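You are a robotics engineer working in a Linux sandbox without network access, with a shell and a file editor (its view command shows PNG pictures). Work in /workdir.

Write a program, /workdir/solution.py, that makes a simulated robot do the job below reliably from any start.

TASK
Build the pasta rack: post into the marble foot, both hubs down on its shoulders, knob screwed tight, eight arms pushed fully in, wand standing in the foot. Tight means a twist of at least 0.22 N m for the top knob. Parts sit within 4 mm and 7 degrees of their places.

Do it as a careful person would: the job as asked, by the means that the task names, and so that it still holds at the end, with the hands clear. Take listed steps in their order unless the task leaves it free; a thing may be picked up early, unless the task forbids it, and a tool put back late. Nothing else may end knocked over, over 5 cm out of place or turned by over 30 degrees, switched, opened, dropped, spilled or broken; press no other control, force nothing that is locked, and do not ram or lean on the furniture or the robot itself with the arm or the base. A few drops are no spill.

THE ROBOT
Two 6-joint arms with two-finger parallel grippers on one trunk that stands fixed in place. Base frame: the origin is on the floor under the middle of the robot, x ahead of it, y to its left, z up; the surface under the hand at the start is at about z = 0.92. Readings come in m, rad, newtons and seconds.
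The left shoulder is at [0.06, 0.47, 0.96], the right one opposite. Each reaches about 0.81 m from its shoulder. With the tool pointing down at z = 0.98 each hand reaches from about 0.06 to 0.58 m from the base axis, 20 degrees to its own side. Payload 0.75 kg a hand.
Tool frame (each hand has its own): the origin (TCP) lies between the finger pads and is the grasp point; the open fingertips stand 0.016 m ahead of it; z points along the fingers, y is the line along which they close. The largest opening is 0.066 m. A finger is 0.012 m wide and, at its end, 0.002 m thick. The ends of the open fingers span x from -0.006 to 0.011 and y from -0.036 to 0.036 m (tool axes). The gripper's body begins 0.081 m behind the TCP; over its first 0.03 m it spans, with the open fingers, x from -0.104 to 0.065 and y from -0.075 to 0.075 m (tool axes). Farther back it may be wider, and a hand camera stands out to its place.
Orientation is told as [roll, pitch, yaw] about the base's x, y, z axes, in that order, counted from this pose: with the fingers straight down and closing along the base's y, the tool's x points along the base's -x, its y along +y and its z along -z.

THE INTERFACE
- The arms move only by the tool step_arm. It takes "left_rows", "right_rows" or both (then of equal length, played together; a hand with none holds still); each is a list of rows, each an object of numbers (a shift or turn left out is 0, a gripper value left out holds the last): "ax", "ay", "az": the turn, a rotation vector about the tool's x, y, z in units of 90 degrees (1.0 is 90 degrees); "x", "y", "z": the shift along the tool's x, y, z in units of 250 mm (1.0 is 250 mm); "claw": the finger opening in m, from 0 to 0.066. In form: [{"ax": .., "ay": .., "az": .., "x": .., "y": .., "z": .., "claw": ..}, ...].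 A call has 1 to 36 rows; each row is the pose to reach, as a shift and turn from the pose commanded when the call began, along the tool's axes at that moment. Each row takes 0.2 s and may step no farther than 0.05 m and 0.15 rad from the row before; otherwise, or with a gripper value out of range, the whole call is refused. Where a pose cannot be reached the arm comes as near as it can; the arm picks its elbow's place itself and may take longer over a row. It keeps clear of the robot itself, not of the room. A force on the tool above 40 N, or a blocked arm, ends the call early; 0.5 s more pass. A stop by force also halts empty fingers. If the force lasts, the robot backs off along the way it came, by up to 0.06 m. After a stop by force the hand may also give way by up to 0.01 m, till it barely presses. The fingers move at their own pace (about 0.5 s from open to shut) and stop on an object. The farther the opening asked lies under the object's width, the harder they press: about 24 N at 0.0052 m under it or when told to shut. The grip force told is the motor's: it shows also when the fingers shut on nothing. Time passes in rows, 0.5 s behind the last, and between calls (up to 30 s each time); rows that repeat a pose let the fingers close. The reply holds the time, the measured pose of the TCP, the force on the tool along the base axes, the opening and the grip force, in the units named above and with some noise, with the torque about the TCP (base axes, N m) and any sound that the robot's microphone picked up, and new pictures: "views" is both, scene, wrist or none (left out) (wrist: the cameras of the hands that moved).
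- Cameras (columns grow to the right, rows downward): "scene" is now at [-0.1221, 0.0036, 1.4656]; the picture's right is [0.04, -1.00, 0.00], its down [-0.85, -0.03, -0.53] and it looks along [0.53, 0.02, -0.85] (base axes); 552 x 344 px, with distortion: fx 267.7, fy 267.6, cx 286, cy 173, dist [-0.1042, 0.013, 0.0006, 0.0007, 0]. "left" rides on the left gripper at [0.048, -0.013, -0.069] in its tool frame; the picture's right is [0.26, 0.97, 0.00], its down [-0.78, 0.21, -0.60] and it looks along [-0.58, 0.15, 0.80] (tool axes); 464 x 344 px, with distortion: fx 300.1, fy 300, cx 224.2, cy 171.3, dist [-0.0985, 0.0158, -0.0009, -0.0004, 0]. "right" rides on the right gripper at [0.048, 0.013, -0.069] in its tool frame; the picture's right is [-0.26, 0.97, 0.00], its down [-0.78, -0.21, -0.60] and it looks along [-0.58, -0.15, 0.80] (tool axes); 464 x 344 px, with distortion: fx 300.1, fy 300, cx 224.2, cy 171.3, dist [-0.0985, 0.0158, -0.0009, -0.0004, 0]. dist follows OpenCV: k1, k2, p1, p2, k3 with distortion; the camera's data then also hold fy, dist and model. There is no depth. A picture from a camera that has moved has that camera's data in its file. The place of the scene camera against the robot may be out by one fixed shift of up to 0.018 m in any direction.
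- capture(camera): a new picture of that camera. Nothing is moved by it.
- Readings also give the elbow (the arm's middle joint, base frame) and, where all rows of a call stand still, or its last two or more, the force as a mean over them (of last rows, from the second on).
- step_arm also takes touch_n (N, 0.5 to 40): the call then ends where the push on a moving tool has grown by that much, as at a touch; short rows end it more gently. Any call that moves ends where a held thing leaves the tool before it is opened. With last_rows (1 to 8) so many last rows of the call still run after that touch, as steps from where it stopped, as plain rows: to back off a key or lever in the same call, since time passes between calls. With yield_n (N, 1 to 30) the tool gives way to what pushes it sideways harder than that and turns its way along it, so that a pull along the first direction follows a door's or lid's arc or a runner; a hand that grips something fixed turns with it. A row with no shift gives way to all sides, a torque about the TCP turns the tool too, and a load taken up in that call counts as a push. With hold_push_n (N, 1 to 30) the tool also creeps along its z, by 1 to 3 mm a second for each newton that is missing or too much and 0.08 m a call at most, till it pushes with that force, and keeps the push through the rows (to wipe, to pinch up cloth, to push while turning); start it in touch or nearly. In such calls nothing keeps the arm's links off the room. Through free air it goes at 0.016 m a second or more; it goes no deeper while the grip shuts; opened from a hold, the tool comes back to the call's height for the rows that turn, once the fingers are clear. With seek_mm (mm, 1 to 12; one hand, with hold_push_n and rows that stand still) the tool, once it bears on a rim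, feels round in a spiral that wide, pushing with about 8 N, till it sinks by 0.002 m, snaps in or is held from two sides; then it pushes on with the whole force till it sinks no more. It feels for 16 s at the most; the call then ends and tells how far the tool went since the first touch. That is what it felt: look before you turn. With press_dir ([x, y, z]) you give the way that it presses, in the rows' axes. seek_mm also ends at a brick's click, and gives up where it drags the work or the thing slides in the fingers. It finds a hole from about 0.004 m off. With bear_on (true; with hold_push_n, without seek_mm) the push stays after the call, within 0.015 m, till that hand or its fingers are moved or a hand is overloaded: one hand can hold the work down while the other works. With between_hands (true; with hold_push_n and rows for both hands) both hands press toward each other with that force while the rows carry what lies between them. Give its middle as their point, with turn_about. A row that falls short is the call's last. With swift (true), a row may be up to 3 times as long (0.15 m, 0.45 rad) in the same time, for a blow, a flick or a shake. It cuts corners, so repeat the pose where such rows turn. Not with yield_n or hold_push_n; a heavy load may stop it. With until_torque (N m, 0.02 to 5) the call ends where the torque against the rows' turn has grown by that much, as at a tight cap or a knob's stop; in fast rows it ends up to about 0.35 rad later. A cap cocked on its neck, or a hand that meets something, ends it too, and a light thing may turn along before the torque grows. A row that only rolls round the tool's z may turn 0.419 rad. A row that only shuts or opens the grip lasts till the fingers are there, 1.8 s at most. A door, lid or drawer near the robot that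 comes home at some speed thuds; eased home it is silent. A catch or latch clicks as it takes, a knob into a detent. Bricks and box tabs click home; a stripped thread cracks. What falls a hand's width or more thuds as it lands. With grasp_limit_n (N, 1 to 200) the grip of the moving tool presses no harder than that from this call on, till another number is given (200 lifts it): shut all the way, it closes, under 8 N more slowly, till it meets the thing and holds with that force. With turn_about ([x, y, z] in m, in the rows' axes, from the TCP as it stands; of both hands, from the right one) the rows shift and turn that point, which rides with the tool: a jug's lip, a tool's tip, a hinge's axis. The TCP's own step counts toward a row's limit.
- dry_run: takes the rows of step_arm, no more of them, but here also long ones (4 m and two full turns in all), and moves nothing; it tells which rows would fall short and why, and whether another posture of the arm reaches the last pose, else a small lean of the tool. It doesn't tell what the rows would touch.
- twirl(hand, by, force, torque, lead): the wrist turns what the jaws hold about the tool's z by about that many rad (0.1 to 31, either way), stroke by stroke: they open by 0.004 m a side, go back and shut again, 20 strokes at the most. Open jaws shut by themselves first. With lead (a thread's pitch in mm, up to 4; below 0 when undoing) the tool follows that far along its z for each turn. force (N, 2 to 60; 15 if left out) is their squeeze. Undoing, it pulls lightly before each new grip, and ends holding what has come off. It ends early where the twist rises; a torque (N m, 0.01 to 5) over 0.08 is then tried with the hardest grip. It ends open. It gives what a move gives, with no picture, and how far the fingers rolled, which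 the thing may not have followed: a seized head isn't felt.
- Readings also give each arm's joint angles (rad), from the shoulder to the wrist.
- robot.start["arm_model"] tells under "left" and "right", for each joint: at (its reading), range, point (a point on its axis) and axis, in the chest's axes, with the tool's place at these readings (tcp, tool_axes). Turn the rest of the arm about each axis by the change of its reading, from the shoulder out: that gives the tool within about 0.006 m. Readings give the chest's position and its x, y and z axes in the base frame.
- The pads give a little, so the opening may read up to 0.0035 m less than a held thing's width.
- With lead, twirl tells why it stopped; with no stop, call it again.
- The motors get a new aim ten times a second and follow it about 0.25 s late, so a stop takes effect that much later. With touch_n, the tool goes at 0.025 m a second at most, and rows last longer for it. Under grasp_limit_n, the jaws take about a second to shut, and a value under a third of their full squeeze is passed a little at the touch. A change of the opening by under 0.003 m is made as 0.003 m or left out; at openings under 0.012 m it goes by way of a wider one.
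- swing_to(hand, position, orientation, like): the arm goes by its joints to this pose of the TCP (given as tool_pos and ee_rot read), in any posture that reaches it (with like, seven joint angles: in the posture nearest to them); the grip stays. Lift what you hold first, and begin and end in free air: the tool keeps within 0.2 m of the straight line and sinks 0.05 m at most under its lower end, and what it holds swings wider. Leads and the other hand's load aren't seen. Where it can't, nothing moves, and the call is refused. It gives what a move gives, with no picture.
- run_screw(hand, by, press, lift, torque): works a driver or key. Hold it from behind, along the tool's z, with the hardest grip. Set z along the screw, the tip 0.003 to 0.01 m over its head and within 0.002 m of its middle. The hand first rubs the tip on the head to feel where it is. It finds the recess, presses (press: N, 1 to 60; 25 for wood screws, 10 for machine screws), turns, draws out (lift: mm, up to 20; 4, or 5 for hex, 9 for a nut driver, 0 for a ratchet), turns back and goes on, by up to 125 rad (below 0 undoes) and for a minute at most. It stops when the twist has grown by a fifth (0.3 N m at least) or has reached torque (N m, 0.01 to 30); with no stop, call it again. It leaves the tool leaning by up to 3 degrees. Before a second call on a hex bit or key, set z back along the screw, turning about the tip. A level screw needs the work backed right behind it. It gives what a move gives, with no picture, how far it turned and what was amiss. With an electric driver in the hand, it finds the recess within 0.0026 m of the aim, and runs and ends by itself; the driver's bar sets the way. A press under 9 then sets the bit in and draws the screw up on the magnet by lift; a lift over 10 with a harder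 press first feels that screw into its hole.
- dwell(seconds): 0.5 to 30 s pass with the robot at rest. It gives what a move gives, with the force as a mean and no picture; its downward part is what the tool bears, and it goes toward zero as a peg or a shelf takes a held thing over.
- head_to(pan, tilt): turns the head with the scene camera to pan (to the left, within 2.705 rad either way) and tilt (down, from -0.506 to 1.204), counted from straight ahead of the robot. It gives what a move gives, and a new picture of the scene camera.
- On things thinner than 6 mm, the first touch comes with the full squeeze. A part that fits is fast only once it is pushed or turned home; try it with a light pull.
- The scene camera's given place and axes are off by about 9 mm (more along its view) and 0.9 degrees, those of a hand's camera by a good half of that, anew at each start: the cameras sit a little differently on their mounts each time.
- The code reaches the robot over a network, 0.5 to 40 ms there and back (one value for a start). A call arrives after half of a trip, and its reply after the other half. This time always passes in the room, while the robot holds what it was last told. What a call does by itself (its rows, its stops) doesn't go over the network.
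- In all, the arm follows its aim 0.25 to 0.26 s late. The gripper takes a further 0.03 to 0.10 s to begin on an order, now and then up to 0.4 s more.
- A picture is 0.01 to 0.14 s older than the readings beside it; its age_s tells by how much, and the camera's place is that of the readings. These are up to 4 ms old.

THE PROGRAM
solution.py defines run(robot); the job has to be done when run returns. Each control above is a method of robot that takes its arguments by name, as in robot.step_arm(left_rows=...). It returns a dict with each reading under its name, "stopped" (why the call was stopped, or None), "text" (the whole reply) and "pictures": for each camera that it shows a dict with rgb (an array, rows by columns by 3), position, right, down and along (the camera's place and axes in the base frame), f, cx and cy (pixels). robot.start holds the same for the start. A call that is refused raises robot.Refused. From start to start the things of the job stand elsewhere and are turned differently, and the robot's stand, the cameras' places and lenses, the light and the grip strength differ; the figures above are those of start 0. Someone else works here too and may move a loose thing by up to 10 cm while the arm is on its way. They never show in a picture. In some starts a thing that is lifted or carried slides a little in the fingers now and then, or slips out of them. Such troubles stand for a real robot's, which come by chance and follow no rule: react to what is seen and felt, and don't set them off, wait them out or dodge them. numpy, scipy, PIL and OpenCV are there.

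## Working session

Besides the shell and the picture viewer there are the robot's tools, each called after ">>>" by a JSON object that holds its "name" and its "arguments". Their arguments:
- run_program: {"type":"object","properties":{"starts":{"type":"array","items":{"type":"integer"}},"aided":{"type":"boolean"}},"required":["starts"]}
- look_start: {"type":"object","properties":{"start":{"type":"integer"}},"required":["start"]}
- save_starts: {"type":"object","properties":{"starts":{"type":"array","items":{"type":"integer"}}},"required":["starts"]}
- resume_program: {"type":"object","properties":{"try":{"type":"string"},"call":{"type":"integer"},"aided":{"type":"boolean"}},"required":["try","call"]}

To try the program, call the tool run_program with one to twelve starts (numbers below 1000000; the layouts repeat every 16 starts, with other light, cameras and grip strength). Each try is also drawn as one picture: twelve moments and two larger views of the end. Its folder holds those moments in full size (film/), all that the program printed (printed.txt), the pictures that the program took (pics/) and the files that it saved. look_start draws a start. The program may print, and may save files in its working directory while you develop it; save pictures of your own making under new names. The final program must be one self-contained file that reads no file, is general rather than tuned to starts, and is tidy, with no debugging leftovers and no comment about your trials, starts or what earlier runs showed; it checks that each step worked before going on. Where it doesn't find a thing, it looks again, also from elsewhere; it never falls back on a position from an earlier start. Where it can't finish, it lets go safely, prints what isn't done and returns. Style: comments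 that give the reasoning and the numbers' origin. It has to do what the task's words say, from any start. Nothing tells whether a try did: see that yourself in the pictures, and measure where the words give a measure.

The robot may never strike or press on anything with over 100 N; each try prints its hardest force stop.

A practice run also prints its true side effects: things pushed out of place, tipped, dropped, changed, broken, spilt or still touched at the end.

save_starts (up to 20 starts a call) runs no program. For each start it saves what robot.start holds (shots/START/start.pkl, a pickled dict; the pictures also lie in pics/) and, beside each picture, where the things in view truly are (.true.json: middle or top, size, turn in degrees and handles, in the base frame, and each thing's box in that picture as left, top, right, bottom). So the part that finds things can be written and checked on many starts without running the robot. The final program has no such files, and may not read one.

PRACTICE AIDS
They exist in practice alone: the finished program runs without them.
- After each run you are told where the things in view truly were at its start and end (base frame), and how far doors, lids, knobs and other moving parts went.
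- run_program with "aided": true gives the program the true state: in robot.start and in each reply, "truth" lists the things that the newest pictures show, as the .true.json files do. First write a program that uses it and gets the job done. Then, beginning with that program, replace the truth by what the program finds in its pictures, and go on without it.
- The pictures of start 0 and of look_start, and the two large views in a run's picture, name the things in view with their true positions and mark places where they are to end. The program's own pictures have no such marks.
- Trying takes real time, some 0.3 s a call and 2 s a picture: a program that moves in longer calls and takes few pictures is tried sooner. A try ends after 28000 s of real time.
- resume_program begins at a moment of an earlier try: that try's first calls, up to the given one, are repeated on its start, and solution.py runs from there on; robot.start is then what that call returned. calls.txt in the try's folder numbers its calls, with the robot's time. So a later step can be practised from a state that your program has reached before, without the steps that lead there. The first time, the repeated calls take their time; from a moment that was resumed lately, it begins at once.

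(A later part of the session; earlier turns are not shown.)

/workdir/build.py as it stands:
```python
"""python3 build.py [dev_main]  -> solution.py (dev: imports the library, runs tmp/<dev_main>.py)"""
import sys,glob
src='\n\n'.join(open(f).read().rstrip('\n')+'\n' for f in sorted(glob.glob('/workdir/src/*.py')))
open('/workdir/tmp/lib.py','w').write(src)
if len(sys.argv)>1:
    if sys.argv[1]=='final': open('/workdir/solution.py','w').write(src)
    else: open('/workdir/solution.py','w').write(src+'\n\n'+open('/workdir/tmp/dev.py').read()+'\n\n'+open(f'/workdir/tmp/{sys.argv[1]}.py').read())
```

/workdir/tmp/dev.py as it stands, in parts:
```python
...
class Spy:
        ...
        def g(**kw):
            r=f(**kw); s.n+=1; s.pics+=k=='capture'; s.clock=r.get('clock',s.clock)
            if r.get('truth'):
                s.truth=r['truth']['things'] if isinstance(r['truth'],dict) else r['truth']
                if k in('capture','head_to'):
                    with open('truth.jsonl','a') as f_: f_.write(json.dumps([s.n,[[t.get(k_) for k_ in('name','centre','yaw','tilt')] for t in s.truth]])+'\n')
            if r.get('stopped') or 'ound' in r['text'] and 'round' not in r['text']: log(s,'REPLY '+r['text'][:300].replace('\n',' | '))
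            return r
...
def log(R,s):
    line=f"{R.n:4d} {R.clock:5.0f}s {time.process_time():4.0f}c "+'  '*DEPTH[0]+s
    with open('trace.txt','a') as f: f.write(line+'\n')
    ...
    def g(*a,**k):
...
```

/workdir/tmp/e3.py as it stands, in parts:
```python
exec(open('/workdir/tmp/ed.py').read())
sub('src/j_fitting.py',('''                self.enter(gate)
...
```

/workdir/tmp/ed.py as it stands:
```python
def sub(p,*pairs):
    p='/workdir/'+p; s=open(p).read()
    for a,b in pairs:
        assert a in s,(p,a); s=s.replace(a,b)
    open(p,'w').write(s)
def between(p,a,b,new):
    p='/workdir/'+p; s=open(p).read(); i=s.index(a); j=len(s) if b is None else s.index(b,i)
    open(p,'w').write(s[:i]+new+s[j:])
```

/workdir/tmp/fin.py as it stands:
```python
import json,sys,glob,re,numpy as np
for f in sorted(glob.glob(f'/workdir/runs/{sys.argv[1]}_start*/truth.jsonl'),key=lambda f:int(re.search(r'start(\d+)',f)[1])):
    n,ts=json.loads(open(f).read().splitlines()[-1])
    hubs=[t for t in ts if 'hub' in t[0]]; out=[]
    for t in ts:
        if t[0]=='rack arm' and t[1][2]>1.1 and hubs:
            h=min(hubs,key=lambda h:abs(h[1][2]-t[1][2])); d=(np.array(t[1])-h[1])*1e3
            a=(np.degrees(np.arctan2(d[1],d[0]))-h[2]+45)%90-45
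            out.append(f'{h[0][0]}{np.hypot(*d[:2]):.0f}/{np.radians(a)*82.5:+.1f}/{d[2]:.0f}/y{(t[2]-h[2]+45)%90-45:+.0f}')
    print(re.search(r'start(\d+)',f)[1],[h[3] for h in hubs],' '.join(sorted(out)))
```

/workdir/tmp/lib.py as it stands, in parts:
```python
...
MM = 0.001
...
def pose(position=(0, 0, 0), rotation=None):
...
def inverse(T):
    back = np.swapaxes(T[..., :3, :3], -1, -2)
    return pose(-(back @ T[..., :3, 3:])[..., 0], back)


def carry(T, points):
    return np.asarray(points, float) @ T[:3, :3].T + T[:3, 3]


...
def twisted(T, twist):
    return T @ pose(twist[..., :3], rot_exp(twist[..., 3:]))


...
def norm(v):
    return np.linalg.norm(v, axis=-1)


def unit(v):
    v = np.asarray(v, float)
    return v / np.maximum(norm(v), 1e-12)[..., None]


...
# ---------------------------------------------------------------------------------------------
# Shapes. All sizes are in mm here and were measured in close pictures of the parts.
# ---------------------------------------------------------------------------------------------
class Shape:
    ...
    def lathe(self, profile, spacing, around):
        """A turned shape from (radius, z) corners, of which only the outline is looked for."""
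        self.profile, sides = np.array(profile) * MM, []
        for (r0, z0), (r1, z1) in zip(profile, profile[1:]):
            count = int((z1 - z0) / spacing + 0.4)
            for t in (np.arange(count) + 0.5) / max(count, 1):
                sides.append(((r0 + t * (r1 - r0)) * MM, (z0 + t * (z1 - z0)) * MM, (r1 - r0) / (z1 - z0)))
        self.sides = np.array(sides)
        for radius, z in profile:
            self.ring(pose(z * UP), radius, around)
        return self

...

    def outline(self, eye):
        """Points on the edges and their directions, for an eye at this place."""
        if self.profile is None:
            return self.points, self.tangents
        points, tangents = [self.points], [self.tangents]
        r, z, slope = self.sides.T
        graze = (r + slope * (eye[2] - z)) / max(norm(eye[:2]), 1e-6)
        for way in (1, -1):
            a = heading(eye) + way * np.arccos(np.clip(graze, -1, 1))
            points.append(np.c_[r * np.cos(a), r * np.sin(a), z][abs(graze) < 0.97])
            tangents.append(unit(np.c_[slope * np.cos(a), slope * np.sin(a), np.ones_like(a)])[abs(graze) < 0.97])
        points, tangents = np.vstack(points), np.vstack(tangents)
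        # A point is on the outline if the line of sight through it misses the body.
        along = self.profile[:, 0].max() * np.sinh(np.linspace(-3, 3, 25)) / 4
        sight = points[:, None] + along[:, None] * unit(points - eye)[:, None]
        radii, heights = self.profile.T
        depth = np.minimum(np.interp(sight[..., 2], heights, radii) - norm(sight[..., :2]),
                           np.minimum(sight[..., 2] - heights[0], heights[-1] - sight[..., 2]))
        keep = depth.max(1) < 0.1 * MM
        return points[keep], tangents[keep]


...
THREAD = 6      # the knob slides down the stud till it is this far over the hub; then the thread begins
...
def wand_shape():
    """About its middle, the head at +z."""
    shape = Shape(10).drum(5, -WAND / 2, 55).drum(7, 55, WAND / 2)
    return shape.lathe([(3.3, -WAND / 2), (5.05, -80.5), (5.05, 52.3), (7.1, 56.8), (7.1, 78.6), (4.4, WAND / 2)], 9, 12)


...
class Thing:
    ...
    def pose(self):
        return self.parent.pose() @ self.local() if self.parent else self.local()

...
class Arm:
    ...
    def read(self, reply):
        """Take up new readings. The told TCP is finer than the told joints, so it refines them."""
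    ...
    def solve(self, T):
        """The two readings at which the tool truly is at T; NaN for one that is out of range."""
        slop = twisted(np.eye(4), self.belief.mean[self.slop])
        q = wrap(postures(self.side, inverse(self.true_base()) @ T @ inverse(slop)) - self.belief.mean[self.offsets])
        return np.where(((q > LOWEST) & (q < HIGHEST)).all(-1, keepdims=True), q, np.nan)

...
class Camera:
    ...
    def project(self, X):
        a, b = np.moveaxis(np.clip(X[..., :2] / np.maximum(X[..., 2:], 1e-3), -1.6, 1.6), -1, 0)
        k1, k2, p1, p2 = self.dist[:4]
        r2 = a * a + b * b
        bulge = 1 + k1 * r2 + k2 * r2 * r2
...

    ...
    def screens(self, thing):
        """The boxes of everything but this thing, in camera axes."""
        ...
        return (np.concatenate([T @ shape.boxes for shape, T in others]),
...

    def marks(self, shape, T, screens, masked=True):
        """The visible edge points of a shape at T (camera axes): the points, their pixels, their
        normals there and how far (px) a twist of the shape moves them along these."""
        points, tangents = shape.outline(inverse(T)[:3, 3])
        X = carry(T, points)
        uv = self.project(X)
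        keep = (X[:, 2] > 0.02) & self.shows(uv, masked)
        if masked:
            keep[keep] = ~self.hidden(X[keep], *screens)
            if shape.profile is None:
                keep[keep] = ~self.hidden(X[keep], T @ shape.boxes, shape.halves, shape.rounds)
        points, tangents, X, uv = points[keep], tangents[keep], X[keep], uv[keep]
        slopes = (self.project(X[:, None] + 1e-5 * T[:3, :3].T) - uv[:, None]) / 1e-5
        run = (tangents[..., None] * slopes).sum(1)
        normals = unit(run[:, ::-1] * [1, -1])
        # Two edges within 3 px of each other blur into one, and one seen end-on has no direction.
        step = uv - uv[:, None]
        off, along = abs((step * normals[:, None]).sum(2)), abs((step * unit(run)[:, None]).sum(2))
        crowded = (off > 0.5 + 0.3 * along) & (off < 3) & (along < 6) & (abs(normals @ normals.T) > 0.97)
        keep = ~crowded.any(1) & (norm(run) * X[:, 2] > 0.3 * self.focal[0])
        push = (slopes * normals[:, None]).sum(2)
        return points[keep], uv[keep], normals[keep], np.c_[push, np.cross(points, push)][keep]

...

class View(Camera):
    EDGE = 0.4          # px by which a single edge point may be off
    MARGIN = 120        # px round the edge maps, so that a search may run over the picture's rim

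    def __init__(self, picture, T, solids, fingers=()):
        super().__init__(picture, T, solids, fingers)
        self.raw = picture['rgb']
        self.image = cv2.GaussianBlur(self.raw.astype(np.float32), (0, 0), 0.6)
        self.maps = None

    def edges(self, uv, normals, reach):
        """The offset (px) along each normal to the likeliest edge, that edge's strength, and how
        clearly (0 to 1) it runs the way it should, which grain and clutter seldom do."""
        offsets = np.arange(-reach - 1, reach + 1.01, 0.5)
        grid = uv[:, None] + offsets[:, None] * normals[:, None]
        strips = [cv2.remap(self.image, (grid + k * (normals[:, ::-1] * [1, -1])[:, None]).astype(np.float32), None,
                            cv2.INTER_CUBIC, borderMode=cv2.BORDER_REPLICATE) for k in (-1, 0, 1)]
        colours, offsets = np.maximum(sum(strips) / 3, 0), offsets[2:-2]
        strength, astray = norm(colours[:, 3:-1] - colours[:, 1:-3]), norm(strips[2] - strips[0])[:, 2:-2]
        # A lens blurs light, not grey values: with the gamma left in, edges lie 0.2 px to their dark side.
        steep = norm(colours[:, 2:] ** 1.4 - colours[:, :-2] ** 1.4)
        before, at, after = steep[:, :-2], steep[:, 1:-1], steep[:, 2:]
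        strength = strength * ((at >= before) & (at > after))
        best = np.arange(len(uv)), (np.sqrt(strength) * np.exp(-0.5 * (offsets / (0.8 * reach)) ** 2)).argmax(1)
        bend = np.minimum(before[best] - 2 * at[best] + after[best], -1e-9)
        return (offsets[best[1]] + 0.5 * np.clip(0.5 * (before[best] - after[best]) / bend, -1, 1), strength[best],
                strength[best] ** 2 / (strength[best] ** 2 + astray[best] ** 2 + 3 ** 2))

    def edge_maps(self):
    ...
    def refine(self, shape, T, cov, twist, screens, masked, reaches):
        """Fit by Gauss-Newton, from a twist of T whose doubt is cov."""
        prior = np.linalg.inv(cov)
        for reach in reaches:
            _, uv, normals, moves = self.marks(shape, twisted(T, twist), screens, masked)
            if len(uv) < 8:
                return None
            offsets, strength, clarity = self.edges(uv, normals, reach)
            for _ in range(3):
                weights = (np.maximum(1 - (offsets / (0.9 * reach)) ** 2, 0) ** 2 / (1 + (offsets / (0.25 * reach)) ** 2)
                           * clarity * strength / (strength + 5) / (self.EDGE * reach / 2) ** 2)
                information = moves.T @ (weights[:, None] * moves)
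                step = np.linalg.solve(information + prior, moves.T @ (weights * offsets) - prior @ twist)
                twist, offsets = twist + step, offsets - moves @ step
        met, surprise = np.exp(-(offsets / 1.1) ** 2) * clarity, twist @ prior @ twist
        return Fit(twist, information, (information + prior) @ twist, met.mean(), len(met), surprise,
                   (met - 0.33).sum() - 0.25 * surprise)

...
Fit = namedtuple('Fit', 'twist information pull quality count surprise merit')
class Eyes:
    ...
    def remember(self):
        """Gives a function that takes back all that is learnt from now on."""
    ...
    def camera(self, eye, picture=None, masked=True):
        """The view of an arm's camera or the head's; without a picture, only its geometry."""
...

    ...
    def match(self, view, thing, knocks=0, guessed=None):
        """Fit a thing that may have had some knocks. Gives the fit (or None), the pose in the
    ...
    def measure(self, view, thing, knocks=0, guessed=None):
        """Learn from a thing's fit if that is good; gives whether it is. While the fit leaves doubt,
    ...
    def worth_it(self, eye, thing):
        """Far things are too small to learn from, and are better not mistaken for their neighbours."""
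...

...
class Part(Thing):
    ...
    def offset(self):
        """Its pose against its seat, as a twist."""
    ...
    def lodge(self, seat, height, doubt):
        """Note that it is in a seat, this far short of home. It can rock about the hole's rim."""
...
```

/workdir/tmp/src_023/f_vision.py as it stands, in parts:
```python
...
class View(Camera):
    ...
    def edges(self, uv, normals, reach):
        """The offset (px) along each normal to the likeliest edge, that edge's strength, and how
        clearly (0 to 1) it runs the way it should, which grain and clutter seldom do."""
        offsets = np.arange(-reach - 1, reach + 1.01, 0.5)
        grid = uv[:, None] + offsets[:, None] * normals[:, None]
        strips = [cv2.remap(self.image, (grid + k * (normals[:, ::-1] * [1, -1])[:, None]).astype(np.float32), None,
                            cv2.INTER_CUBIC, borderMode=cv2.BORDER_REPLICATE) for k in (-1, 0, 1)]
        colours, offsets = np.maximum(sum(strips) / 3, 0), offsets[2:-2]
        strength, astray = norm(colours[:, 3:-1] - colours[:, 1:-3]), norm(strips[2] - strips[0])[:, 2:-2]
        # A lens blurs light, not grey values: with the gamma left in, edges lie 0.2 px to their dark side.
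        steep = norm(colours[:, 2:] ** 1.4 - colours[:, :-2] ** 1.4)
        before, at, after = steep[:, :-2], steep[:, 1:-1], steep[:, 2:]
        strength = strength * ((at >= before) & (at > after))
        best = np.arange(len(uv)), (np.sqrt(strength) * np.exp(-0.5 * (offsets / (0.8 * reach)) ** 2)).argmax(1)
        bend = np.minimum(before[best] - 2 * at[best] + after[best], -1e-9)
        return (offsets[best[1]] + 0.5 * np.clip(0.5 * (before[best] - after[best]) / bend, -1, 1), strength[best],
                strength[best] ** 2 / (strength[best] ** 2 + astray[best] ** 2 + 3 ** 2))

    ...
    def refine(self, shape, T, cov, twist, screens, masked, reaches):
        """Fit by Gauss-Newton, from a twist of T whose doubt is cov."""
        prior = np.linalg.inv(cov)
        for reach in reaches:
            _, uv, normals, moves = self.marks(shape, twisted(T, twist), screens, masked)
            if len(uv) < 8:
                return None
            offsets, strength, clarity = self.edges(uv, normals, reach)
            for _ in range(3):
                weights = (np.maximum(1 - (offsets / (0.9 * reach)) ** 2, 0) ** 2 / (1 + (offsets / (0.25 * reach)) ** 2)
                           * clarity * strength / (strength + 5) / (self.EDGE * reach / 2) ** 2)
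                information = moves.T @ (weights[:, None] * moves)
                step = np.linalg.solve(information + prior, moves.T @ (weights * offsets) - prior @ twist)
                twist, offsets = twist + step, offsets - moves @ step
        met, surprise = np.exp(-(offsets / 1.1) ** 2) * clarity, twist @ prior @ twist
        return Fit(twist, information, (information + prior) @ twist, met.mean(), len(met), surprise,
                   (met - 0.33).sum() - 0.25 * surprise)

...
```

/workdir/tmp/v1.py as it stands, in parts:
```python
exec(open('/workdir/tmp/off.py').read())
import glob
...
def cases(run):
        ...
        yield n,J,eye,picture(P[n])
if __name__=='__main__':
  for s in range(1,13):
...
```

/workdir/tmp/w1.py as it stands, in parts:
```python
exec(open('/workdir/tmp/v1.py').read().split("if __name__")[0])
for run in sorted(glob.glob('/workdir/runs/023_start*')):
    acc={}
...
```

```bash
cd /workdir; cat tmp/off.py; cp tmp/lib.py tmp/lib_023.py; cat > tmp/e1.py <<'EOF'
exec(open('/workdir/tmp/ed.py').read())
sub('src/b_shapes.py',
("(5.05, -80.5), (5.05, 52.3), (7.1, 56.8), (7.1, 78.6)","(4.95, -80.5), (4.95, 52.3), (7.0, 56.8), (7.0, 78.6)"),
("count = int((z1 - z0) / spacing + 0.4)","count = int((z1 - z0) / spacing + 0.7)"),
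('''    def outline(self, eye):''','''    def core(self, points):
        """For points on a turned shape, points that lie well within it."""
        inset = 0.7 * self.profile[:, 0].min()
        return np.c_[0.3 * points[:, :2], np.clip(points[:, 2], self.profile[0, 1] + inset, self.profile[-1, 1] - inset)]

    def outline(self, eye):'''))
sub('src/f_vision.py',
('''        normals = unit(run[:, ::-1] * [1, -1])
''','''        normals = unit(run[:, ::-1] * [1, -1])
        if shape.profile is not None:       # there they point outwards
            normals *= np.sign(((uv - self.project(carry(T, shape.core(points)))) * normals).sum(1, keepdims=True))
'''),
('''    def edges(self, uv, normals, reach):
        """The offset (px) along each normal to the likeliest edge, that edge's strength, and how
        clearly (0 to 1) it runs the way it should, which grain and clutter seldom do."""
''','''    def edges(self, uv, normals, reach, cores=None):
        """The offset (px) along each normal to the likeliest edge, that edge's strength, and how
        clearly (0 to 1) it runs the way it should, which grain and clutter seldom do. Cores: pixels
        within the shape. An edge that hasn't their hue on its inner side belongs to the background."""
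'''),
('''        strength = strength * ((at >= before) & (at > after))
''','''        strength = strength * ((at >= before) & (at > after))
        if cores is not None:
            own = np.median(hue(cv2.remap(self.image, cores[None].astype(np.float32), None, cv2.INTER_LINEAR)[0]), 0)
            inner = hue(np.maximum(cv2.remap(self.image, (grid[:, 2:-2] - 2 * normals[:, None]).astype(np.float32), None, cv2.INTER_LINEAR), 0))
            strength = strength * np.exp(-(norm(inner - own) / self.HUE) ** 2)
'''),
('''    MARGIN = 120 ''','''    SWELL = 0.4         # px by which glare or shade may widen or narrow the whole outline of a round thing
    HUE = 0.3           # by which its hue may change from place to place
    MARGIN = 120 '''),
('''class View(Camera):''','''def hue(colours):
    """Colours without their brightness."""
    logs = np.log(colours + 12)
    return logs - logs.mean(-1, keepdims=True)


class View(Camera):'''))
between('src/f_vision.py','''        prior = np.linalg.inv(cov)
''','''        return Fit(twist, information''','''        prior, turned, swell = np.linalg.inv(cov), shape.profile is not None, 0.0
        for reach in reaches:
            points, uv, normals, moves = self.marks(shape, twisted(T, twist), screens, masked)
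            if len(uv) < 8:
                return None
            cores = self.project(carry(twisted(T, twist), shape.core(points))) if turned else None
            offsets, strength, clarity = self.edges(uv, normals, reach, cores)
            for _ in range(3):
                misses = (offsets - swell) / reach
                weights = (np.maximum(1 - (misses / 0.9) ** 2, 0) ** 2 / (1 + (misses / 0.25) ** 2)
                           * clarity * strength / (strength + 5) / (self.EDGE * reach / 2) ** 2)
                # The swell is fitted along with the twist, and eliminated from the equations.
                shares = turned * weights / (weights.sum() + 1 / self.SWELL ** 2)
                telling = weights[:, None] * (moves - shares @ moves)
                information = telling.T @ moves
                step = np.linalg.solve(information + prior, telling.T @ offsets - prior @ twist)
                twist, offsets = twist + step, offsets - moves @ step
                swell = shares @ offsets
        met, surprise = np.exp(-((offsets - swell) / 1.1) ** 2) * clarity, twist @ prior @ twist
''')
EOF
python3 tmp/e1.py && python3 build.py
cat > tmp/w2.py <<'EOF'
# single-picture fits of seated rods/wand/knob from nominal prior; prints axial errors
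import sys
LIB=sys.argv[1]
src=open('/workdir/tmp/v1.py').read().split("if __name__")[0].replace("exec(open('/workdir/tmp/off.py').read())","exec(open('/workdir/tmp/off.py').read().replace('lib.py',LIB))")
exec(src)
for a in sys.argv[2:]:
    k,v=a.split('='); setattr(View,k,float(v))
res={}
for run in sorted(glob.glob('/workdir/runs/023_start*')):
    for n,J,eye,pic in cases(run):
        E=J.eyes; v=E.camera(eye,pic)
        for th in J.kit.rods+[J.kit.wand,J.kit.knob]:
            if not th.seat or not th.home or not E.worth_it(eye,th): continue
            tb=E.remember(); o0=th.offset()
            th.lodge(th.seat,-THREAD*MM*(th is J.kit.knob),2*MM)
            T=inverse(v.pose)@th.pose()
            if len(v.marks(th.shape,T,v.screens(th))[0])<14: tb(); continue
            f=E.match(v,th)[0]
            ok=E.measure(v,th,3); o=th.offset(); sg=np.sqrt(E.belief.cov[th.slot,th.slot][2,2])
            res.setdefault(th.name[:3],[]).append((ok,f.quality if f else 0,o[2]/MM+THREAD*(th is J.kit.knob),sg/MM,norm((o-o0)[:2])/MM,int(run.split('start')[1]),n))
            tb()
for k,r in res.items():
    r=np.array(r); g=r[(r[:,0]>0)]; m=g[g[:,3]<1.0]
    print(k,'n',len(r),'ok',len(g),'q %.2f'%np.median(r[:,1]),'q10 %.2f'%np.percentile(r[:,1],10),'measured',len(m),'ax med %.2f mad %.2f'%(np.median(m[:,2]),1.48*np.median(abs(m[:,2]-np.median(m[:,2])))),'>1.5:',(abs(g[:,2])>1.5).sum(),'>2.5:',(abs(g[:,2])>2.5).sum(),'lat med %.2f >2: %d'%(np.median(g[:,4]),(g[:,4]>2).sum()))
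    print('   ',[(int(x[5]),int(x[6]),round(x[2],1)) for x in g[abs(g[:,2])>2.5]][:14])
EOF
(time python3 tmp/w2.py lib_023.py) 2>&1 | grep -v "^$\|user\|sys" & python3 tmp/w2.py lib.py > tmp/w2.out 2>&1; wait; cat tmp/w2.out
```

```text
"""Offline replay helpers."""
import sys; sys.path.insert(0,'/workdir/tmp')
exec(open('/workdir/tmp/lib.py').read()); exec(open('/workdir/tmp/dev.py').read())
class Replay:
    Refused=KeyError
    def __init__(s,start): s.start=start; s.next=None
    def capture(s,camera): return s.next
def scenes():
    for s in range(17,25):
        st,views=pickle.load(open(f'/workdir/runs/019_start{s}/survey.pkl','rb'))
        yield s,st,views,views[0][1]['truth']
    for s in range(16):
        st=pickle.load(open(f'/workdir/shots/{s}/start.pkl','rb'))
        yield s,st,[('scene',st)],truth_things(s)
kno n 85 ok 84 q 0.76 q10 0.65 measured 81 ax med 1.08 mad 1.20 >1.5: 31 >2.5: 6 lat med 0.24 >2: 0
    [(10, 1248, np.float64(3.8)), (12, 1091, np.float64(2.5)), (16, 1290, np.float64(2.6)), (2, 689, np.float64(2.9)), (2, 1354, np.float64(3.0)), (39, 1023, np.float64(3.8))]
rod n 334 ok 328 q 0.81 q10 0.66 measured 61 ax med 0.62 mad 0.57 >1.5: 21 >2.5: 7 lat med 1.43 >2: 77
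    [(14, 639, np.float64(3.1)), (14, 1214, np.float64(3.0)), (16, 1050, np.float64(3.1)), (16, 1244, np.float64(2.6)), (16, 1260, np.float64(4.3)), (39, 807, np.float64(3.6)), (9, 1132, np.float64(2.7))]
wan n 12 ok 12 q 0.77 q10 0.75 measured 6 ax med 2.00 mad 0.48 >1.5: 4 >2.5: 1 lat med 0.84 >2: 0
    [(37, 1069, np.float64(2.5))]
real	1m56.729s
kno n 85 ok 71 q 0.70 q10 0.46 measured 68 ax med 0.98 mad 1.20 >1.5: 25 >2.5: 4 lat med 0.26 >2: 0
    [(10, 1248, np.float64(3.7)), (16, 1290, np.float64(2.8)), (2, 689, np.float64(2.8)), (39, 1023, np.float64(3.8))]
rod n 334 ok 326 q 0.77 q10 0.63 measured 41 ax med 0.66 mad 0.39 >1.5: 15 >2.5: 3 lat med 1.43 >2: 81
    [(12, 1203, np.float64(2.7)), (13, 1067, np.float64(2.7)), (16, 1050, np.float64(2.5))]
wan n 13 ok 10 q 0.61 q10 0.50 measured 6 ax med 0.41 mad 0.93 >1.5: 0 >2.5: 0 lat med 0.48 >2: 0
    []
```

```bash
cd /workdir; cat > tmp/e1.py <<'EOF'
exec(open('/workdir/tmp/ed.py').read())
sub('src/f_vision.py',
('''            strength = strength * np.exp(-(norm(inner - own) / self.HUE) ** 2)
''','''            odds = odds / (1 + (norm(inner - own) / self.HUE) ** 2)
'''),
('''        if cores is not None:
''','''        odds = np.sqrt(strength) * np.exp(-0.5 * (offsets / (0.8 * reach)) ** 2)
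        if cores is not None:
'''),
("(np.sqrt(strength) * np.exp(-0.5 * (offsets / (0.8 * reach)) ** 2)).argmax(1)","odds.argmax(1)"))
EOF
python3 tmp/e1.py && python3 build.py; sed -i 's/round(x\[2\],1))/float(round(x[2],1)))/' tmp/w2.py
python3 tmp/w2.py lib.py HUE=0.2 > tmp/w2.a 2>&1 & python3 tmp/w2.py lib.py HUE=100 > tmp/w2.b 2>&1; wait; cat tmp/w2.a tmp/w2.b; python3 tmp/tl.py tmp/a.png 3 0.75 023_start9:1230 023_start9:1262 023_start9:1282 023_start10:1248 023_start16:1050 023_start16:1260
```

```text
kno n 85 ok 85 q 0.77 q10 0.64 measured 79 ax med 1.03 mad 1.22 >1.5: 35 >2.5: 7 lat med 0.28 >2: 0
    [(10, 1248, 4.3), (12, 983, 2.5), (16, 1231, 2.5), (2, 689, 2.8), (2, 960, -2.8), (2, 1195, 3.6), (39, 1023, 3.8)]
rod n 334 ok 332 q 0.81 q10 0.68 measured 42 ax med 0.67 mad 0.52 >1.5: 18 >2.5: 5 lat med 1.44 >2: 79
    [(12, 1203, 3.0), (13, 1067, 2.7), (14, 713, 2.7), (16, 1050, 2.5), (9, 1625, 2.7)]
wan n 13 ok 13 q 0.80 q10 0.76 measured 6 ax med 0.29 mad 1.10 >1.5: 0 >2.5: 0 lat med 0.50 >2: 0
    []
kno n 85 ok 85 q 0.77 q10 0.66 measured 79 ax med 1.03 mad 1.23 >1.5: 33 >2.5: 6 lat med 0.28 >2: 0
    [(10, 1248, 4.2), (12, 983, 2.5), (16, 1290, 2.9), (2, 689, 3.5), (2, 1195, 3.5), (39, 1023, 3.8)]
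rod n 334 ok 332 q 0.81 q10 0.68 measured 43 ax med 0.69 mad 0.46 >1.5: 15 >2.5: 3 lat med 1.41 >2: 72
    [(12, 983, 2.6), (13, 1067, 2.7), (16, 1050, 2.5)]
wan n 13 ok 13 q 0.80 q10 0.76 measured 6 ax med 0.29 mad 1.15 >1.5: 1 >2.5: 1 lat med 0.52 >2: 1
    [(13, 1476, 2.7)]
```

View /workdir/tmp/a.png

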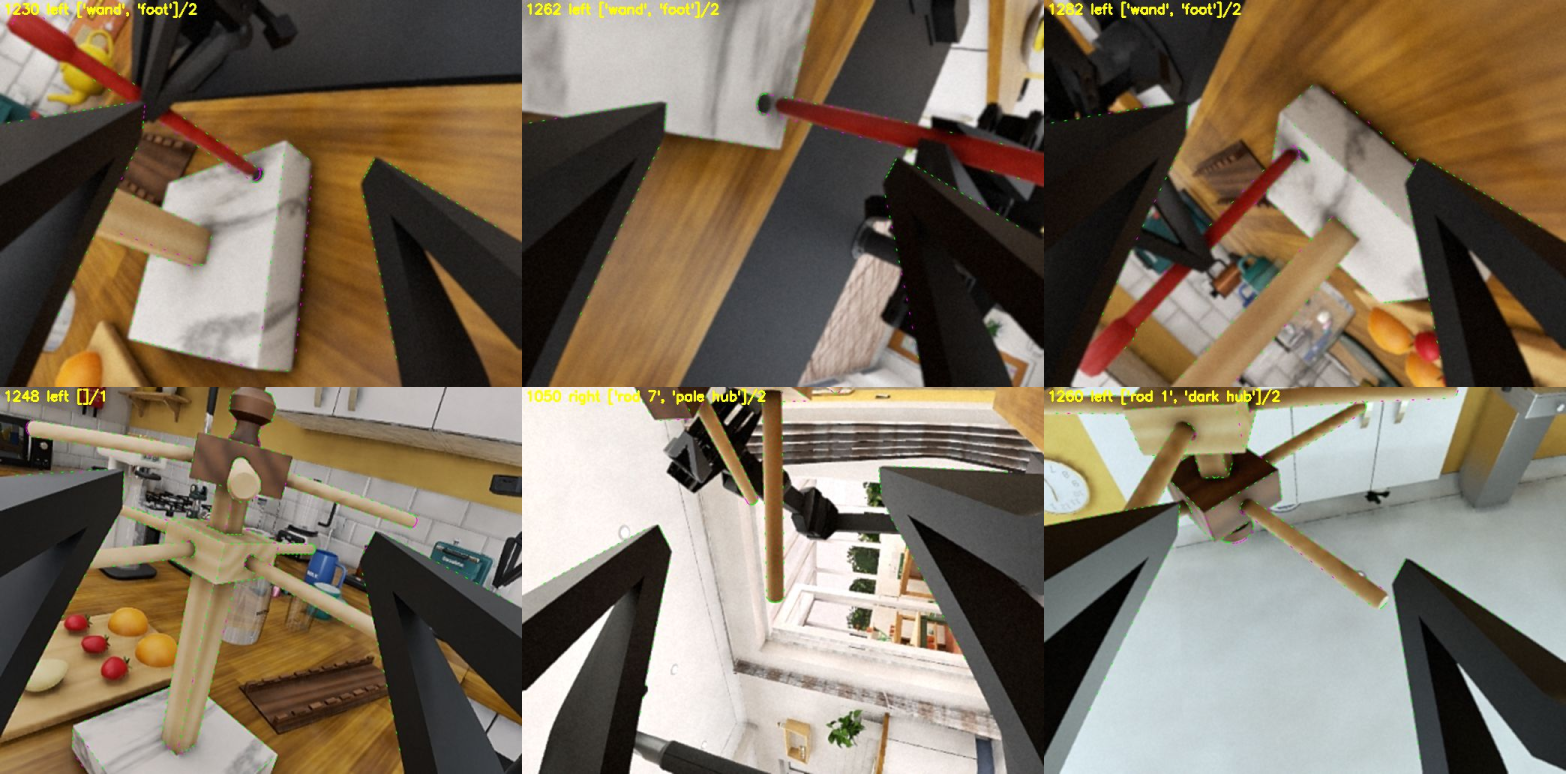

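```bash
cd /workdir; cat > tmp/e1.py <<'EOF'
exec(open('/workdir/tmp/ed.py').read())
s=open('/workdir/src/f_vision.py').read()
between('src/f_vision.py','def hue(colours)','class View(Camera)','')
between('src/f_vision.py','        odds = np.sqrt(strength)','        best = np.arange','')
sub('src/f_vision.py',("odds.argmax(1)","(np.sqrt(strength) * np.exp(-0.5 * (offsets / (0.8 * reach)) ** 2)).argmax(1)"),
("    HUE = 0.3           # by which its hue may change from place to place\n",""),
("reach, cores=None):","reach):"),
(''' Cores: pixels
        within the shape. An edge that hasn't their hue on its inner side belongs to the background."""''','"""'),
('''            cores = self.project(carry(twisted(T, twist), shape.core(points))) if turned else None
''',''),("self.edges(uv, normals, reach, cores)","self.edges(uv, normals, reach)"),
("points, uv, normals, moves = self.marks(shape, twisted(T, twist)","_, uv, normals, moves = self.marks(shape, twisted(T, twist)"))
EOF
python3 tmp/e1.py && python3 build.py; python3 tmp/fin.py 023; echo; python3 tmp/fin.py 022; grep -h "sits rod" runs/023_start15/trace.txt | cut -c1-100
```

```text
2 [0, 0] d82/+0.8/-3/y+1 d82/-0.6/-3/y-1 d83/+1.0/-4/y+1 d83/+1.6/-3/y+1 p83/+0.1/-3/y+1 p83/-0.9/-3/y-1 p83/-1.9/-3/y-1 p83/-1.9/-3/y-2
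9 [0, 180] d82/-0.3/-3/y-1 d82/-1.2/-3/y-1 d83/-0.8/-3/y+0 d84/+1.4/-4/y+0 p82/-0.5/-3/y-1 p83/+1.3/-3/y+0 p83/+2.3/-3/y+1 p83/+2.3/-3/y+2
10 [0, 0] d82/-1.5/-3/y-1 d83/+0.6/-3/y+0 d83/-0.8/-2/y-1 d83/-0.8/-3/y+0 p82/+0.6/-3/y+0 p82/+2.6/-3/y+3 p83/+0.5/-2/y+1 p84/+1.5/-3/y+1
12 [180, 180] d83/+0.2/-3/y+0 d83/+0.2/-4/y+1 d83/-1.2/-2/y-1 d83/-1.2/-3/y+0 p83/+0.1/-4/y+0 p83/+2.2/-3/y+2 p83/-0.9/-3/y-1 p83/-2.9/-3/y-3
13 [180, 180] d83/+0.6/-3/y+0 d83/-0.3/-3/y+0 d83/-0.3/-4/y+0 p82/-1.5/-3/y-1 p83/+0.6/-3/y+0 p83/-0.8/-3/y-1 p84/-0.2/-3/y+0
14 [180, 0] d82/-1.4/-3/y-1 d83/+0.8/-2/y+0 d83/-2.0/-3/y-1 d85/+0.2/-4/y+0 p82/+0.7/-4/y+1 p82/+2.7/-3/y+2 p83/+0.8/-3/y+1 p83/-0.2/-4/y-1
15 [180, 180] d82/+0.2/-3/y+1 d83/+1.0/-3/y+0 d83/+1.0/-3/y+1 d83/+1.0/-3/y+1 p82/-2.4/-3/y-2 p83/+1.9/-3/y+1 p83/-0.3/-3/y+0 p83/-1.2/-3/y-1
16 [0, 0] d82/-0.1/-3/y+0 d83/+0.4/-3/y+0 d83/-0.9/-3/y-1 d84/-0.5/-3/y+0 p82/+0.8/-3/y+1 p82/-1.4/-4/y-1 p83/-0.4/-3/y+0 p83/-0.4/-3/y+0
33 [180, 180] d82/+2.6/-3/y+2 d82/-1.5/-3/y-1 d83/+1.3/-3/y+0 d83/+2.3/-4/y+3 p83/+1.5/-3/y+2 p83/+1.5/-4/y+2 p83/-0.7/-3/y+0 p83/-3.8/-4/y-3
35 [0, 0] d82/-1.5/-3/y-1 d83/-0.8/-4/y-1 d84/-0.1/-3/y+0 p82/-2.6/-4/y-3 p83/+0.3/-4/y+0 p83/+2.4/-3/y+2
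37 [180, 0] d83/+2.7/-3/y+2 d83/-0.4/-3/y+0 d83/-1.3/-3/y-1 d84/-0.1/-3/y+0 p82/+1.4/-3/y+0 p82/-0.9/-3/y-1 p83/+0.0/-3/y-1 p83/-2.2/-3/y-1
39 [180, 180] d82/-0.1/-3/y+0 d83/+1.8/-3/y+1 d83/+1.8/-4/y+1 d83/-0.9/-3/y+0 p83/+0.3/-3/y+0 p83/+0.3/-3/y+0 p84/+0.1/-3/y+0 p84/+0.1/-4/y+0

1 [180, 0] d82/+1.2/-3/y+1 d83/-1.0/-3/y-2 d83/-2.3/-4/y-2 d83/-2.3/-4/y-2 p82/-2.8/-3/y-3 p83/+3.0/-3/y+3 p83/+3.0/-4/y+3 p83/-2.4/-3/y-2
2 [4, 4] 
3 [180, 180] d82/+1.4/-3/y+1 d83/+0.6/-3/y+1 d83/-0.8/-3/y-1 d83/-2.2/-2/y-2 p82/+1.3/-3/y+1 p82/-2.7/-3/y-2 p83/-0.8/-3/y+0 p83/-0.8/-3/y-1
4 [180, 0] d82/-1.6/-3/y-2 d82/-1.6/-4/y-1 d83/+1.2/-3/y+1 d83/+4.0/-4/y+3 p82/-1.1/-3/y-1 p82/-2.1/-3/y-2 p83/+1.9/-4/y+1 p83/-3.1/-4/y-2
5 [0, 180] d83/+1.8/-4/y+1 d83/-0.4/-3/y+0 d83/-0.4/-4/y-1 d83/-2.3/-3/y-3 p82/-0.9/-3/y-1 p83/+0.9/-4/y+1 p83/+0.9/-4/y+2 p83/+2.3/-3/y+2
6 [180, 180] d82/+0.1/-3/y+0 d83/+0.9/-3/y+0 d83/+2.3/-3/y+2 d83/-2.7/-3/y-2 p82/-0.8/-4/y-1 p82/-1.8/-4/y-1 p83/+1.2/-3/y+1 p83/+2.2/-3/y+2
7 [0, 180] d82/-0.1/-2/y+0 d83/+0.4/-3/y+0 d83/+1.8/-3/y+1 d83/+2.7/-4/y+2 p83/-1.2/-3/y-1 p83/-1.2/-3/y-1 p83/-1.2/-3/y-1 p83/-1.2/-3/y-1
8 [180, 0] d82/-0.5/-3/y+0 d83/-0.0/-3/y+0 d84/+0.4/-3/y+0 d84/-1.8/-4/y-2 p82/+4.1/-3/y+4 p83/+1.9/-3/y+2 p83/-0.4/-3/y-1
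9 [180, 0] d83/-0.7/-3/y-1 p121/-0.2/0/y+0 p83/-0.1/-3/y-1
10 [180, 90] 
11 [0, 0] d82/+2.3/-2/y+2 d82/-2.2/-3/y-2 d83/+1.8/-3/y+2 d83/+3.2/-3/y+3 p83/+2.3/-3/y+2 p83/+2.3/-3/y+2 p83/-0.8/-3/y-1
12 [0, 0] d123/-1.3/-2/y-3
 683  1168s   56c   sits rod 1 -> True [ 3.2  0.8  0.5 -0.5  3.2  0. ]
 749  1296s   66c   sits rod 2 -> True [ 3.3  0.3  0.7 -0.1  3.1  0. ]
 800  1400s   76c   sits rod 3 -> True [ 3.7 -2.6  0.7  2.5  3.7  0. ]
 853  1490s   84c   sits rod 4 -> True [ 2.5  0.8  1.1 -0.5  2.6  0. ]
 911  1605s   97c   sits rod 5 -> True [ 2.9  0.9  0.8 -0.8  3.  -0. ]
 971  1721s  109c   sits rod 6 -> True [2.  0.4 0.9 0.1 2.1 0. ]
1040  1858s  121c   sits rod 7 -> True [ 2.3 -0.3  0.5  0.3  2.3 -0. ]
1095  1957s  133c   sits rod 8 -> False [ 3.3  2.8  3.5 -3.1  3.1  0. ]
1120  2001s  140c   sits rod 8 -> True [ 3.   1.1  0.4 -1.1  3.   0. ]
1186  2123s  149c   sits rod 1 -> True [ 2.6  1.3 -0.  -1.1  2.6 -0. ]
1190  2134s  152c   sits rod 2 -> True [ 2.8 -0.7  1.   0.8  3.1  0. ]
1194  2141s  154c   sits rod 4 -> True [ 3.6  1.9  1.  -1.8  3.4 -0. ]
1215  2179s  156c   sits rod 4 -> True [ 3.1  0.8  0.7 -0.5  3.3  0. ]
1219  2187s  158c   sits rod 6 -> True [ 2.6  2.2  1.5 -1.9  2.8 -0. ]
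1239  2216s  161c   sits rod 6 -> True [ 2.6  0.8  1.  -0.7  2.9  0. ]
1245  2234s  164c   sits rod 8 -> True [ 3.1 -1.   0.3  0.2  2.9  0. ]
1249  2244s  166c   sits rod 7 -> True [ 3.3 -2.6  0.5  2.9  3.3 -0. ]
1269  2275s  169c   sits rod 7 -> True [ 3.3 -1.2  1.9  0.9  3.2 -0. ]
1273  2290s  171c   sits rod 5 -> True [ 2.9  0.6  0.5 -0.5  3.1 -0. ]
1280  2317s  175c   sits rod 3 -> True [ 3.4 -2.8  1.9  2.9  3.3  0. ]
1307  2374s  183c   sits rod 3 -> False [ 3.6 -3.6  3.9  4.1  3.4 -0. ]
1313  2391s  185c   sits rod 3 -> True [ 3.9 -2.3  0.7  2.6  3.6  0. ]
1319  2405s  188c   sits rod 1 -> True [ 3.2  0.7  1.1 -0.4  3.2 -0. ]
1323  2417s  191c   sits rod 2 -> True [ 3.  -0.8  1.4  0.7  3.   0. ]
1327  2429s  194c   sits rod 4 -> True [ 3.1  0.4  1.4 -0.5  3.3  0. ]
1331  2446s  197c   sits rod 6 -> True [ 3.4  1.2  0.9 -1.2  3.3  0. ]
1335  2456s  199c   sits rod 8 -> True [ 3.3  1.8 -0.2 -1.7  3.4  0. ]
1346  2479s  203c   sits rod 1 -> True [ 2.9  0.5  1.  -0.3  3.   0. ]
1350  2489s  206c   sits rod 2 -> True [ 2.8 -0.9  1.2  0.8  3.1  0. ]
1355  2507s  209c   sits rod 4 -> True [ 3.5  0.7  1.  -0.4  3.4  0. ]
1359  2523s  211c   sits rod 6 -> True [ 3.3  1.4  1.3 -1.1  3.2  0. ]
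1379  2557s  215c   sits rod 6 -> True [ 3.   1.2  0.8 -1.1  3.2  0. ]
1383  2568s  218c   sits rod 8 -> True [ 3.3  1.4  0.5 -1.4  3.6 -0. ]
1402  2604s  222c   sits rod 8 -> True [ 3.   1.   0.9 -0.8  3.2  0. ]
1407  2620s  225c   sits rod 7 -> False [ 3.2 -0.3  5.6  0.2  3.1  0. ]
1414  2638s  228c   sits rod 7 -> True [ 3.  -1.   1.   1.2  3.  -0. ]
1424  2659s  233c   sits rod 1 -> True [ 3.1  0.7  0.8 -0.4  3.1  0. ]
1428  2673s  236c   sits rod 2 -> True [ 3.4 -0.3  0.5  0.5  3.4  0. ]
1432  2686s  238c   sits rod 4 -> True [ 3.   0.7  1.  -0.6  3.3 -0. ]
1436  2700s  241c   sits rod 6 -> True [ 3.2  1.1  0.2 -1.   3.2  0. ]
1440  2708s  243c   sits rod 8 -> True [ 3.2  1.2 -0.  -0.9  3.3 -0. ]
1444  2719s  246c   sits rod 7 -> True [ 3.  -1.3  1.   1.3  3.1 -0. ]
1448  2729s  248c   sits rod 5 -> True [ 3.1  0.4  0.2 -0.6  3.2 -0. ]
1455  2752s  252c   sits rod 3 -> True [ 3.4 -2.3  2.3  2.4  3.2  0. ]
1481  2814s  261c   sits rod 3 -> True [ 3.1 -2.7  0.9  2.9  3.   0. ]
1506  2873s  271c   sits rod 3 -> True [ 3.5 -2.   1.4  2.4  3.3  0. ]
```

```bash
cd /workdir; grep -n "PRINT\|REPLY" runs/023_start12/trace.txt | cut -c1-260; echo; awk '$1>=28 && $1<=75' runs/023_start12/trace.txt | cut -c1-200 | head -60
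```

```text
33:  46   138s   16c       REPLY clock: 137.6 | left_tool_pos: [0.3596, 0.2509, 0.9623] | left_ee_rot: [-0.049, 0.007, 1.501] | left_wrist_force: [0.2, 0.9, 2.3] | left_moment: [-0.15, -0.02, 0.03] | left_gripper_width: 0.0444 | left_finger_force: 1.1 | left_j
37:  46   138s   16c PRINT Setback: the left arm was stopped: stopped in row 7 (left hand): the force on the tool passed its limit at 47 N (the readings are from after the stop); the commanded pose is now the measured one.
45:  52   144s   19c PRINT Setback: the post has been moved.
263: 373   648s   54c PRINT Setback: the right arm was stopped: out of reach.
316: 681  1144s   61c     PRINT The knob held against 0.56 N m.
369: 764  1287s   74c PRINT Setback: the right arm was stopped: out of reach.
770:1305  2300s  185c PRINT Setback: no free way for the right arm.
843:1417  2563s  230c PRINT calls 1417 pictures 241 sim 2563s cpu 230s wall 3415s

  30    94s   14c   look right [rod 7] 0 -> [rod 7] 
  30    94s   14c        fingers:0.93/65/0 rod 7:0.85/44/1 | rod 7 off [-4 -2  0]
  33   108s   15c   look right [foot] 0 -> [foot] 
  33   108s   15c        fingers:0.94/65/0 foot:0.86/109/1 | foot off [-4  0  0]
  35   112s   15c   look right [wand] 0 -> [wand] 
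  35   112s   15c        fingers:0.97/65/0 wand:0.84/53/2 | wand off [-4 -3  0]
  37   126s   15c fit post @foot:146
  37   126s   15c     take post <left w26 g20 s2.3>
  41   132s   16c       look left [post] 9 -> [post] 
  41   132s   16c            fingers:0.89/64/0 post:0.65/63/43 post*3:0.66/61/2 post*9:0.82/62/5 K9(post) | post off [ -2 -32   0]
  46   138s   16c       REPLY clock: 137.6 | left_tool_pos: [0.3596, 0.2509, 0.9623] | left_ee_rot: [-0.049, 0.007, 1.501] | left_wrist_force: [0.2, 0.9, 2.3] | left_moment: [-0.15, -0.02, 0.03] | lef
  46   138s   16c     take !! the left arm was stopped: stopped in row 7 (left hand): the force on the tool passed its limit at 47 N (the readings are from after the stop); the commanded pose is now t
  46   138s   16c   fetch !! the left arm was stopped: stopped in row 7 (left hand): the force on the tool passed its limit at 47 N (the readings are from after the stop); the commanded pose is now th
  46   138s   16c fit !! the left arm was stopped: stopped in row 7 (left hand): the force on the tool passed its limit at 47 N (the readings are from after the stop); the commanded pose is now the me
  46   138s   16c PRINT Setback: the left arm was stopped: stopped in row 7 (left hand): the force on the tool passed its limit at 47 N (the readings are from after the stop); the commanded pose is no
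  49   141s   16c backed off left gap 8
  50   142s   16c fit post @foot:146
  50   142s   17c     take post <left w26 g20 s2.4>
  52   144s   19c       find scene post False -> True [0.35 0.35 0.93] z[0.13 0.99 0.  ] | post off [-3  0  0]
  52   144s   19c     take !! the post has been moved
  52   144s   19c   fetch !! the post has been moved
  52   144s   19c fit !! the post has been moved
  52   144s   19c PRINT Setback: the post has been moved.
  54   149s   19c fit post @foot:144
  54   149s   19c     take post <left w26 g20 s2.5>
  58   152s   20c       look left [post] 9 -> [post] 
  58   152s   20c            fingers:0.88/64/0 post:0.88/76/1 | post off [-4  0  0]
  61   157s   20c       grasp left post <left w26 g20 s2.5> -> None w25.3 f27
  62   159s   20c   fetch post @foot:144 -> <left w25 g0 s2.2> 
  62   159s   20c   stage 
  67   176s   21c       look right [post foot] 3 -> [post foot] 
  67   176s   21c            fingers:0.93/65/0 post:0.89/23/1 foot:0.91/75/1 | post off [-4 -1  0] | foot off [-4  0  0]
  69   184s   22c       look right [post foot] 3 -> [post foot] 
  69   184s   22c            fingers:0.88/65/0 post:0.86/43/3 foot:0.80/63/2 | post off [-4 -1  0] | foot off [-4  0  0]
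  69   184s   22c     watch right post foot [ 0.46 -0.02  0.98] 0.9m -> [post foot] 0.64
  69   184s   22c   stage -> None err [ 2.6 -2.5 47.6 -0.9 -0.6  0.2] F[-2.  2. -0.]
  69   184s   22c   enter 28.0m
  73   189s   22c     creep 33.0m 10.0m -> True err [ 0.5  0.  32.4 -0.1 -0.   0. ] F[ 3. -0.  3.]
  75   193s   23c       look right [post foot] 3 -> [post foot] 
  75   193s   23c            fingers:0.90/65/0 post:0.81/43/2 foot:0.77/40/1 | post off [-4 -1  0] | foot off [-4  0  0]
  75   193s   23c     watch right post foot [ 0.46 -0.02  0.96] 0.7m -> [post foot] 0.56
```

```bash
cd /workdir; python3 - <<'EOF'
import json
for l in open('runs/023_start12/truth.jsonl'):
    n,ts=json.loads(l)
    if n<60:
        print(n,[t for t in ts if t[0]=='rack post'])
EOF
sed -n 255,264p runs/023_start12/trace.txt | cut -c1-220; sed -n 364,370p runs/023_start12/trace.txt | cut -c1-220; sed -n '373p;764p' runs/023_start12/calls.txt; python3 tmp/tl.py tmp/a.png 2 0.9 023_start12:41 023_start12:58; grep -c "" runs/023_start12/calls.txt; ls runs/023_start12 | grep -v look_ | grep -v state_
```

```text
5 [['rack post', [0.364, 0.266, 0.933], 83.0, 90]]
8 [['rack post', [0.364, 0.266, 0.933], 83.0, 90]]
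10 [['rack post', [0.364, 0.266, 0.933], 83.0, 90]]
13 [['rack post', [0.364, 0.266, 0.933], 83.0, 90]]
17 [['rack post', [0.364, 0.266, 0.933], 83.0, 90]]
19 [['rack post', [0.364, 0.266, 0.933], 83.0, 90]]
22 [['rack post', [0.364, 0.266, 0.933], 83.0, 90]]
25 [['rack post', [0.364, 0.266, 0.933], 83.0, 90]]
27 [['rack post', [0.364, 0.266, 0.933], 83.0, 90]]
30 [['rack post', [0.364, 0.266, 0.933], 83.0, 90]]
33 [['rack post', [0.364, 0.266, 0.933], 83.0, 90]]
35 [['rack post', [0.364, 0.266, 0.933], 83.0, 90]]
39 [['rack post', [0.364, 0.266, 0.933], 83.0, 90]]
41 [['rack post', [0.36, 0.317, 0.933], 140.0, 90]]
52 [['rack post', [0.358, 0.351, 0.933], 82.0, 90]]
56 [['rack post', [0.358, 0.351, 0.933], 82.0, 90]]
58 [['rack post', [0.358, 0.351, 0.933], 82.0, 90]]
 370   638s   54c            fingers:0.88/65/0 knob:0.72/59/1 knob*3:0.71/59/0 | knob off [-7 -2  1] | post off [-7 -1  0]
 372   642s   54c       look right [knob post] 9 -> [knob post] 
 372   642s   54c            fingers:0.90/65/0 knob:0.79/60/1 post:0.84/18/0 | knob off [-7 -1  1] | post off [-7 -1  0]
 372   642s   54c     watch right knob post [ 0.46 -0.03  1.27] 0.7m -> [knob post] 1.18
 372   642s   54c   sits knob -> True [ 0.  -0.2  0.5 -1.2  0.2  0. ]
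 372   642s   54c   tighten 
 373   648s   54c   tighten !! the right arm was stopped: out of reach
 373   648s   54c fit !! the right arm was stopped: out of reach
 373   648s   54c PRINT Setback: the right arm was stopped: out of reach.
 376   651s   54c fit knob @post:-59
 762  1278s   74c       grasp right rod 2 <right w10 g49 s2.5> -> None w7.1 f27
 763  1280s   74c     hand_over rod 2 [ 0.96  0.18  1.93 -0.38 -0.49 -0.18] <left w10 g17 s2.6>
 764  1287s   74c     hand_over !! the right arm was stopped: out of reach
 764  1287s   74c   fetch !! the right arm was stopped: out of reach
 764  1287s   74c fit !! the right arm was stopped: out of reach
 764  1287s   74c PRINT Setback: the right arm was stopped: out of reach.
 767  1290s   75c fit rod 2 @pale hub:82
373 647.5 s step_arm
764 1286.7 s step_arm
1417
calls.txt
film
film.png
pics
printed.txt
solution.py
trace.txt
truth.jsonl
```

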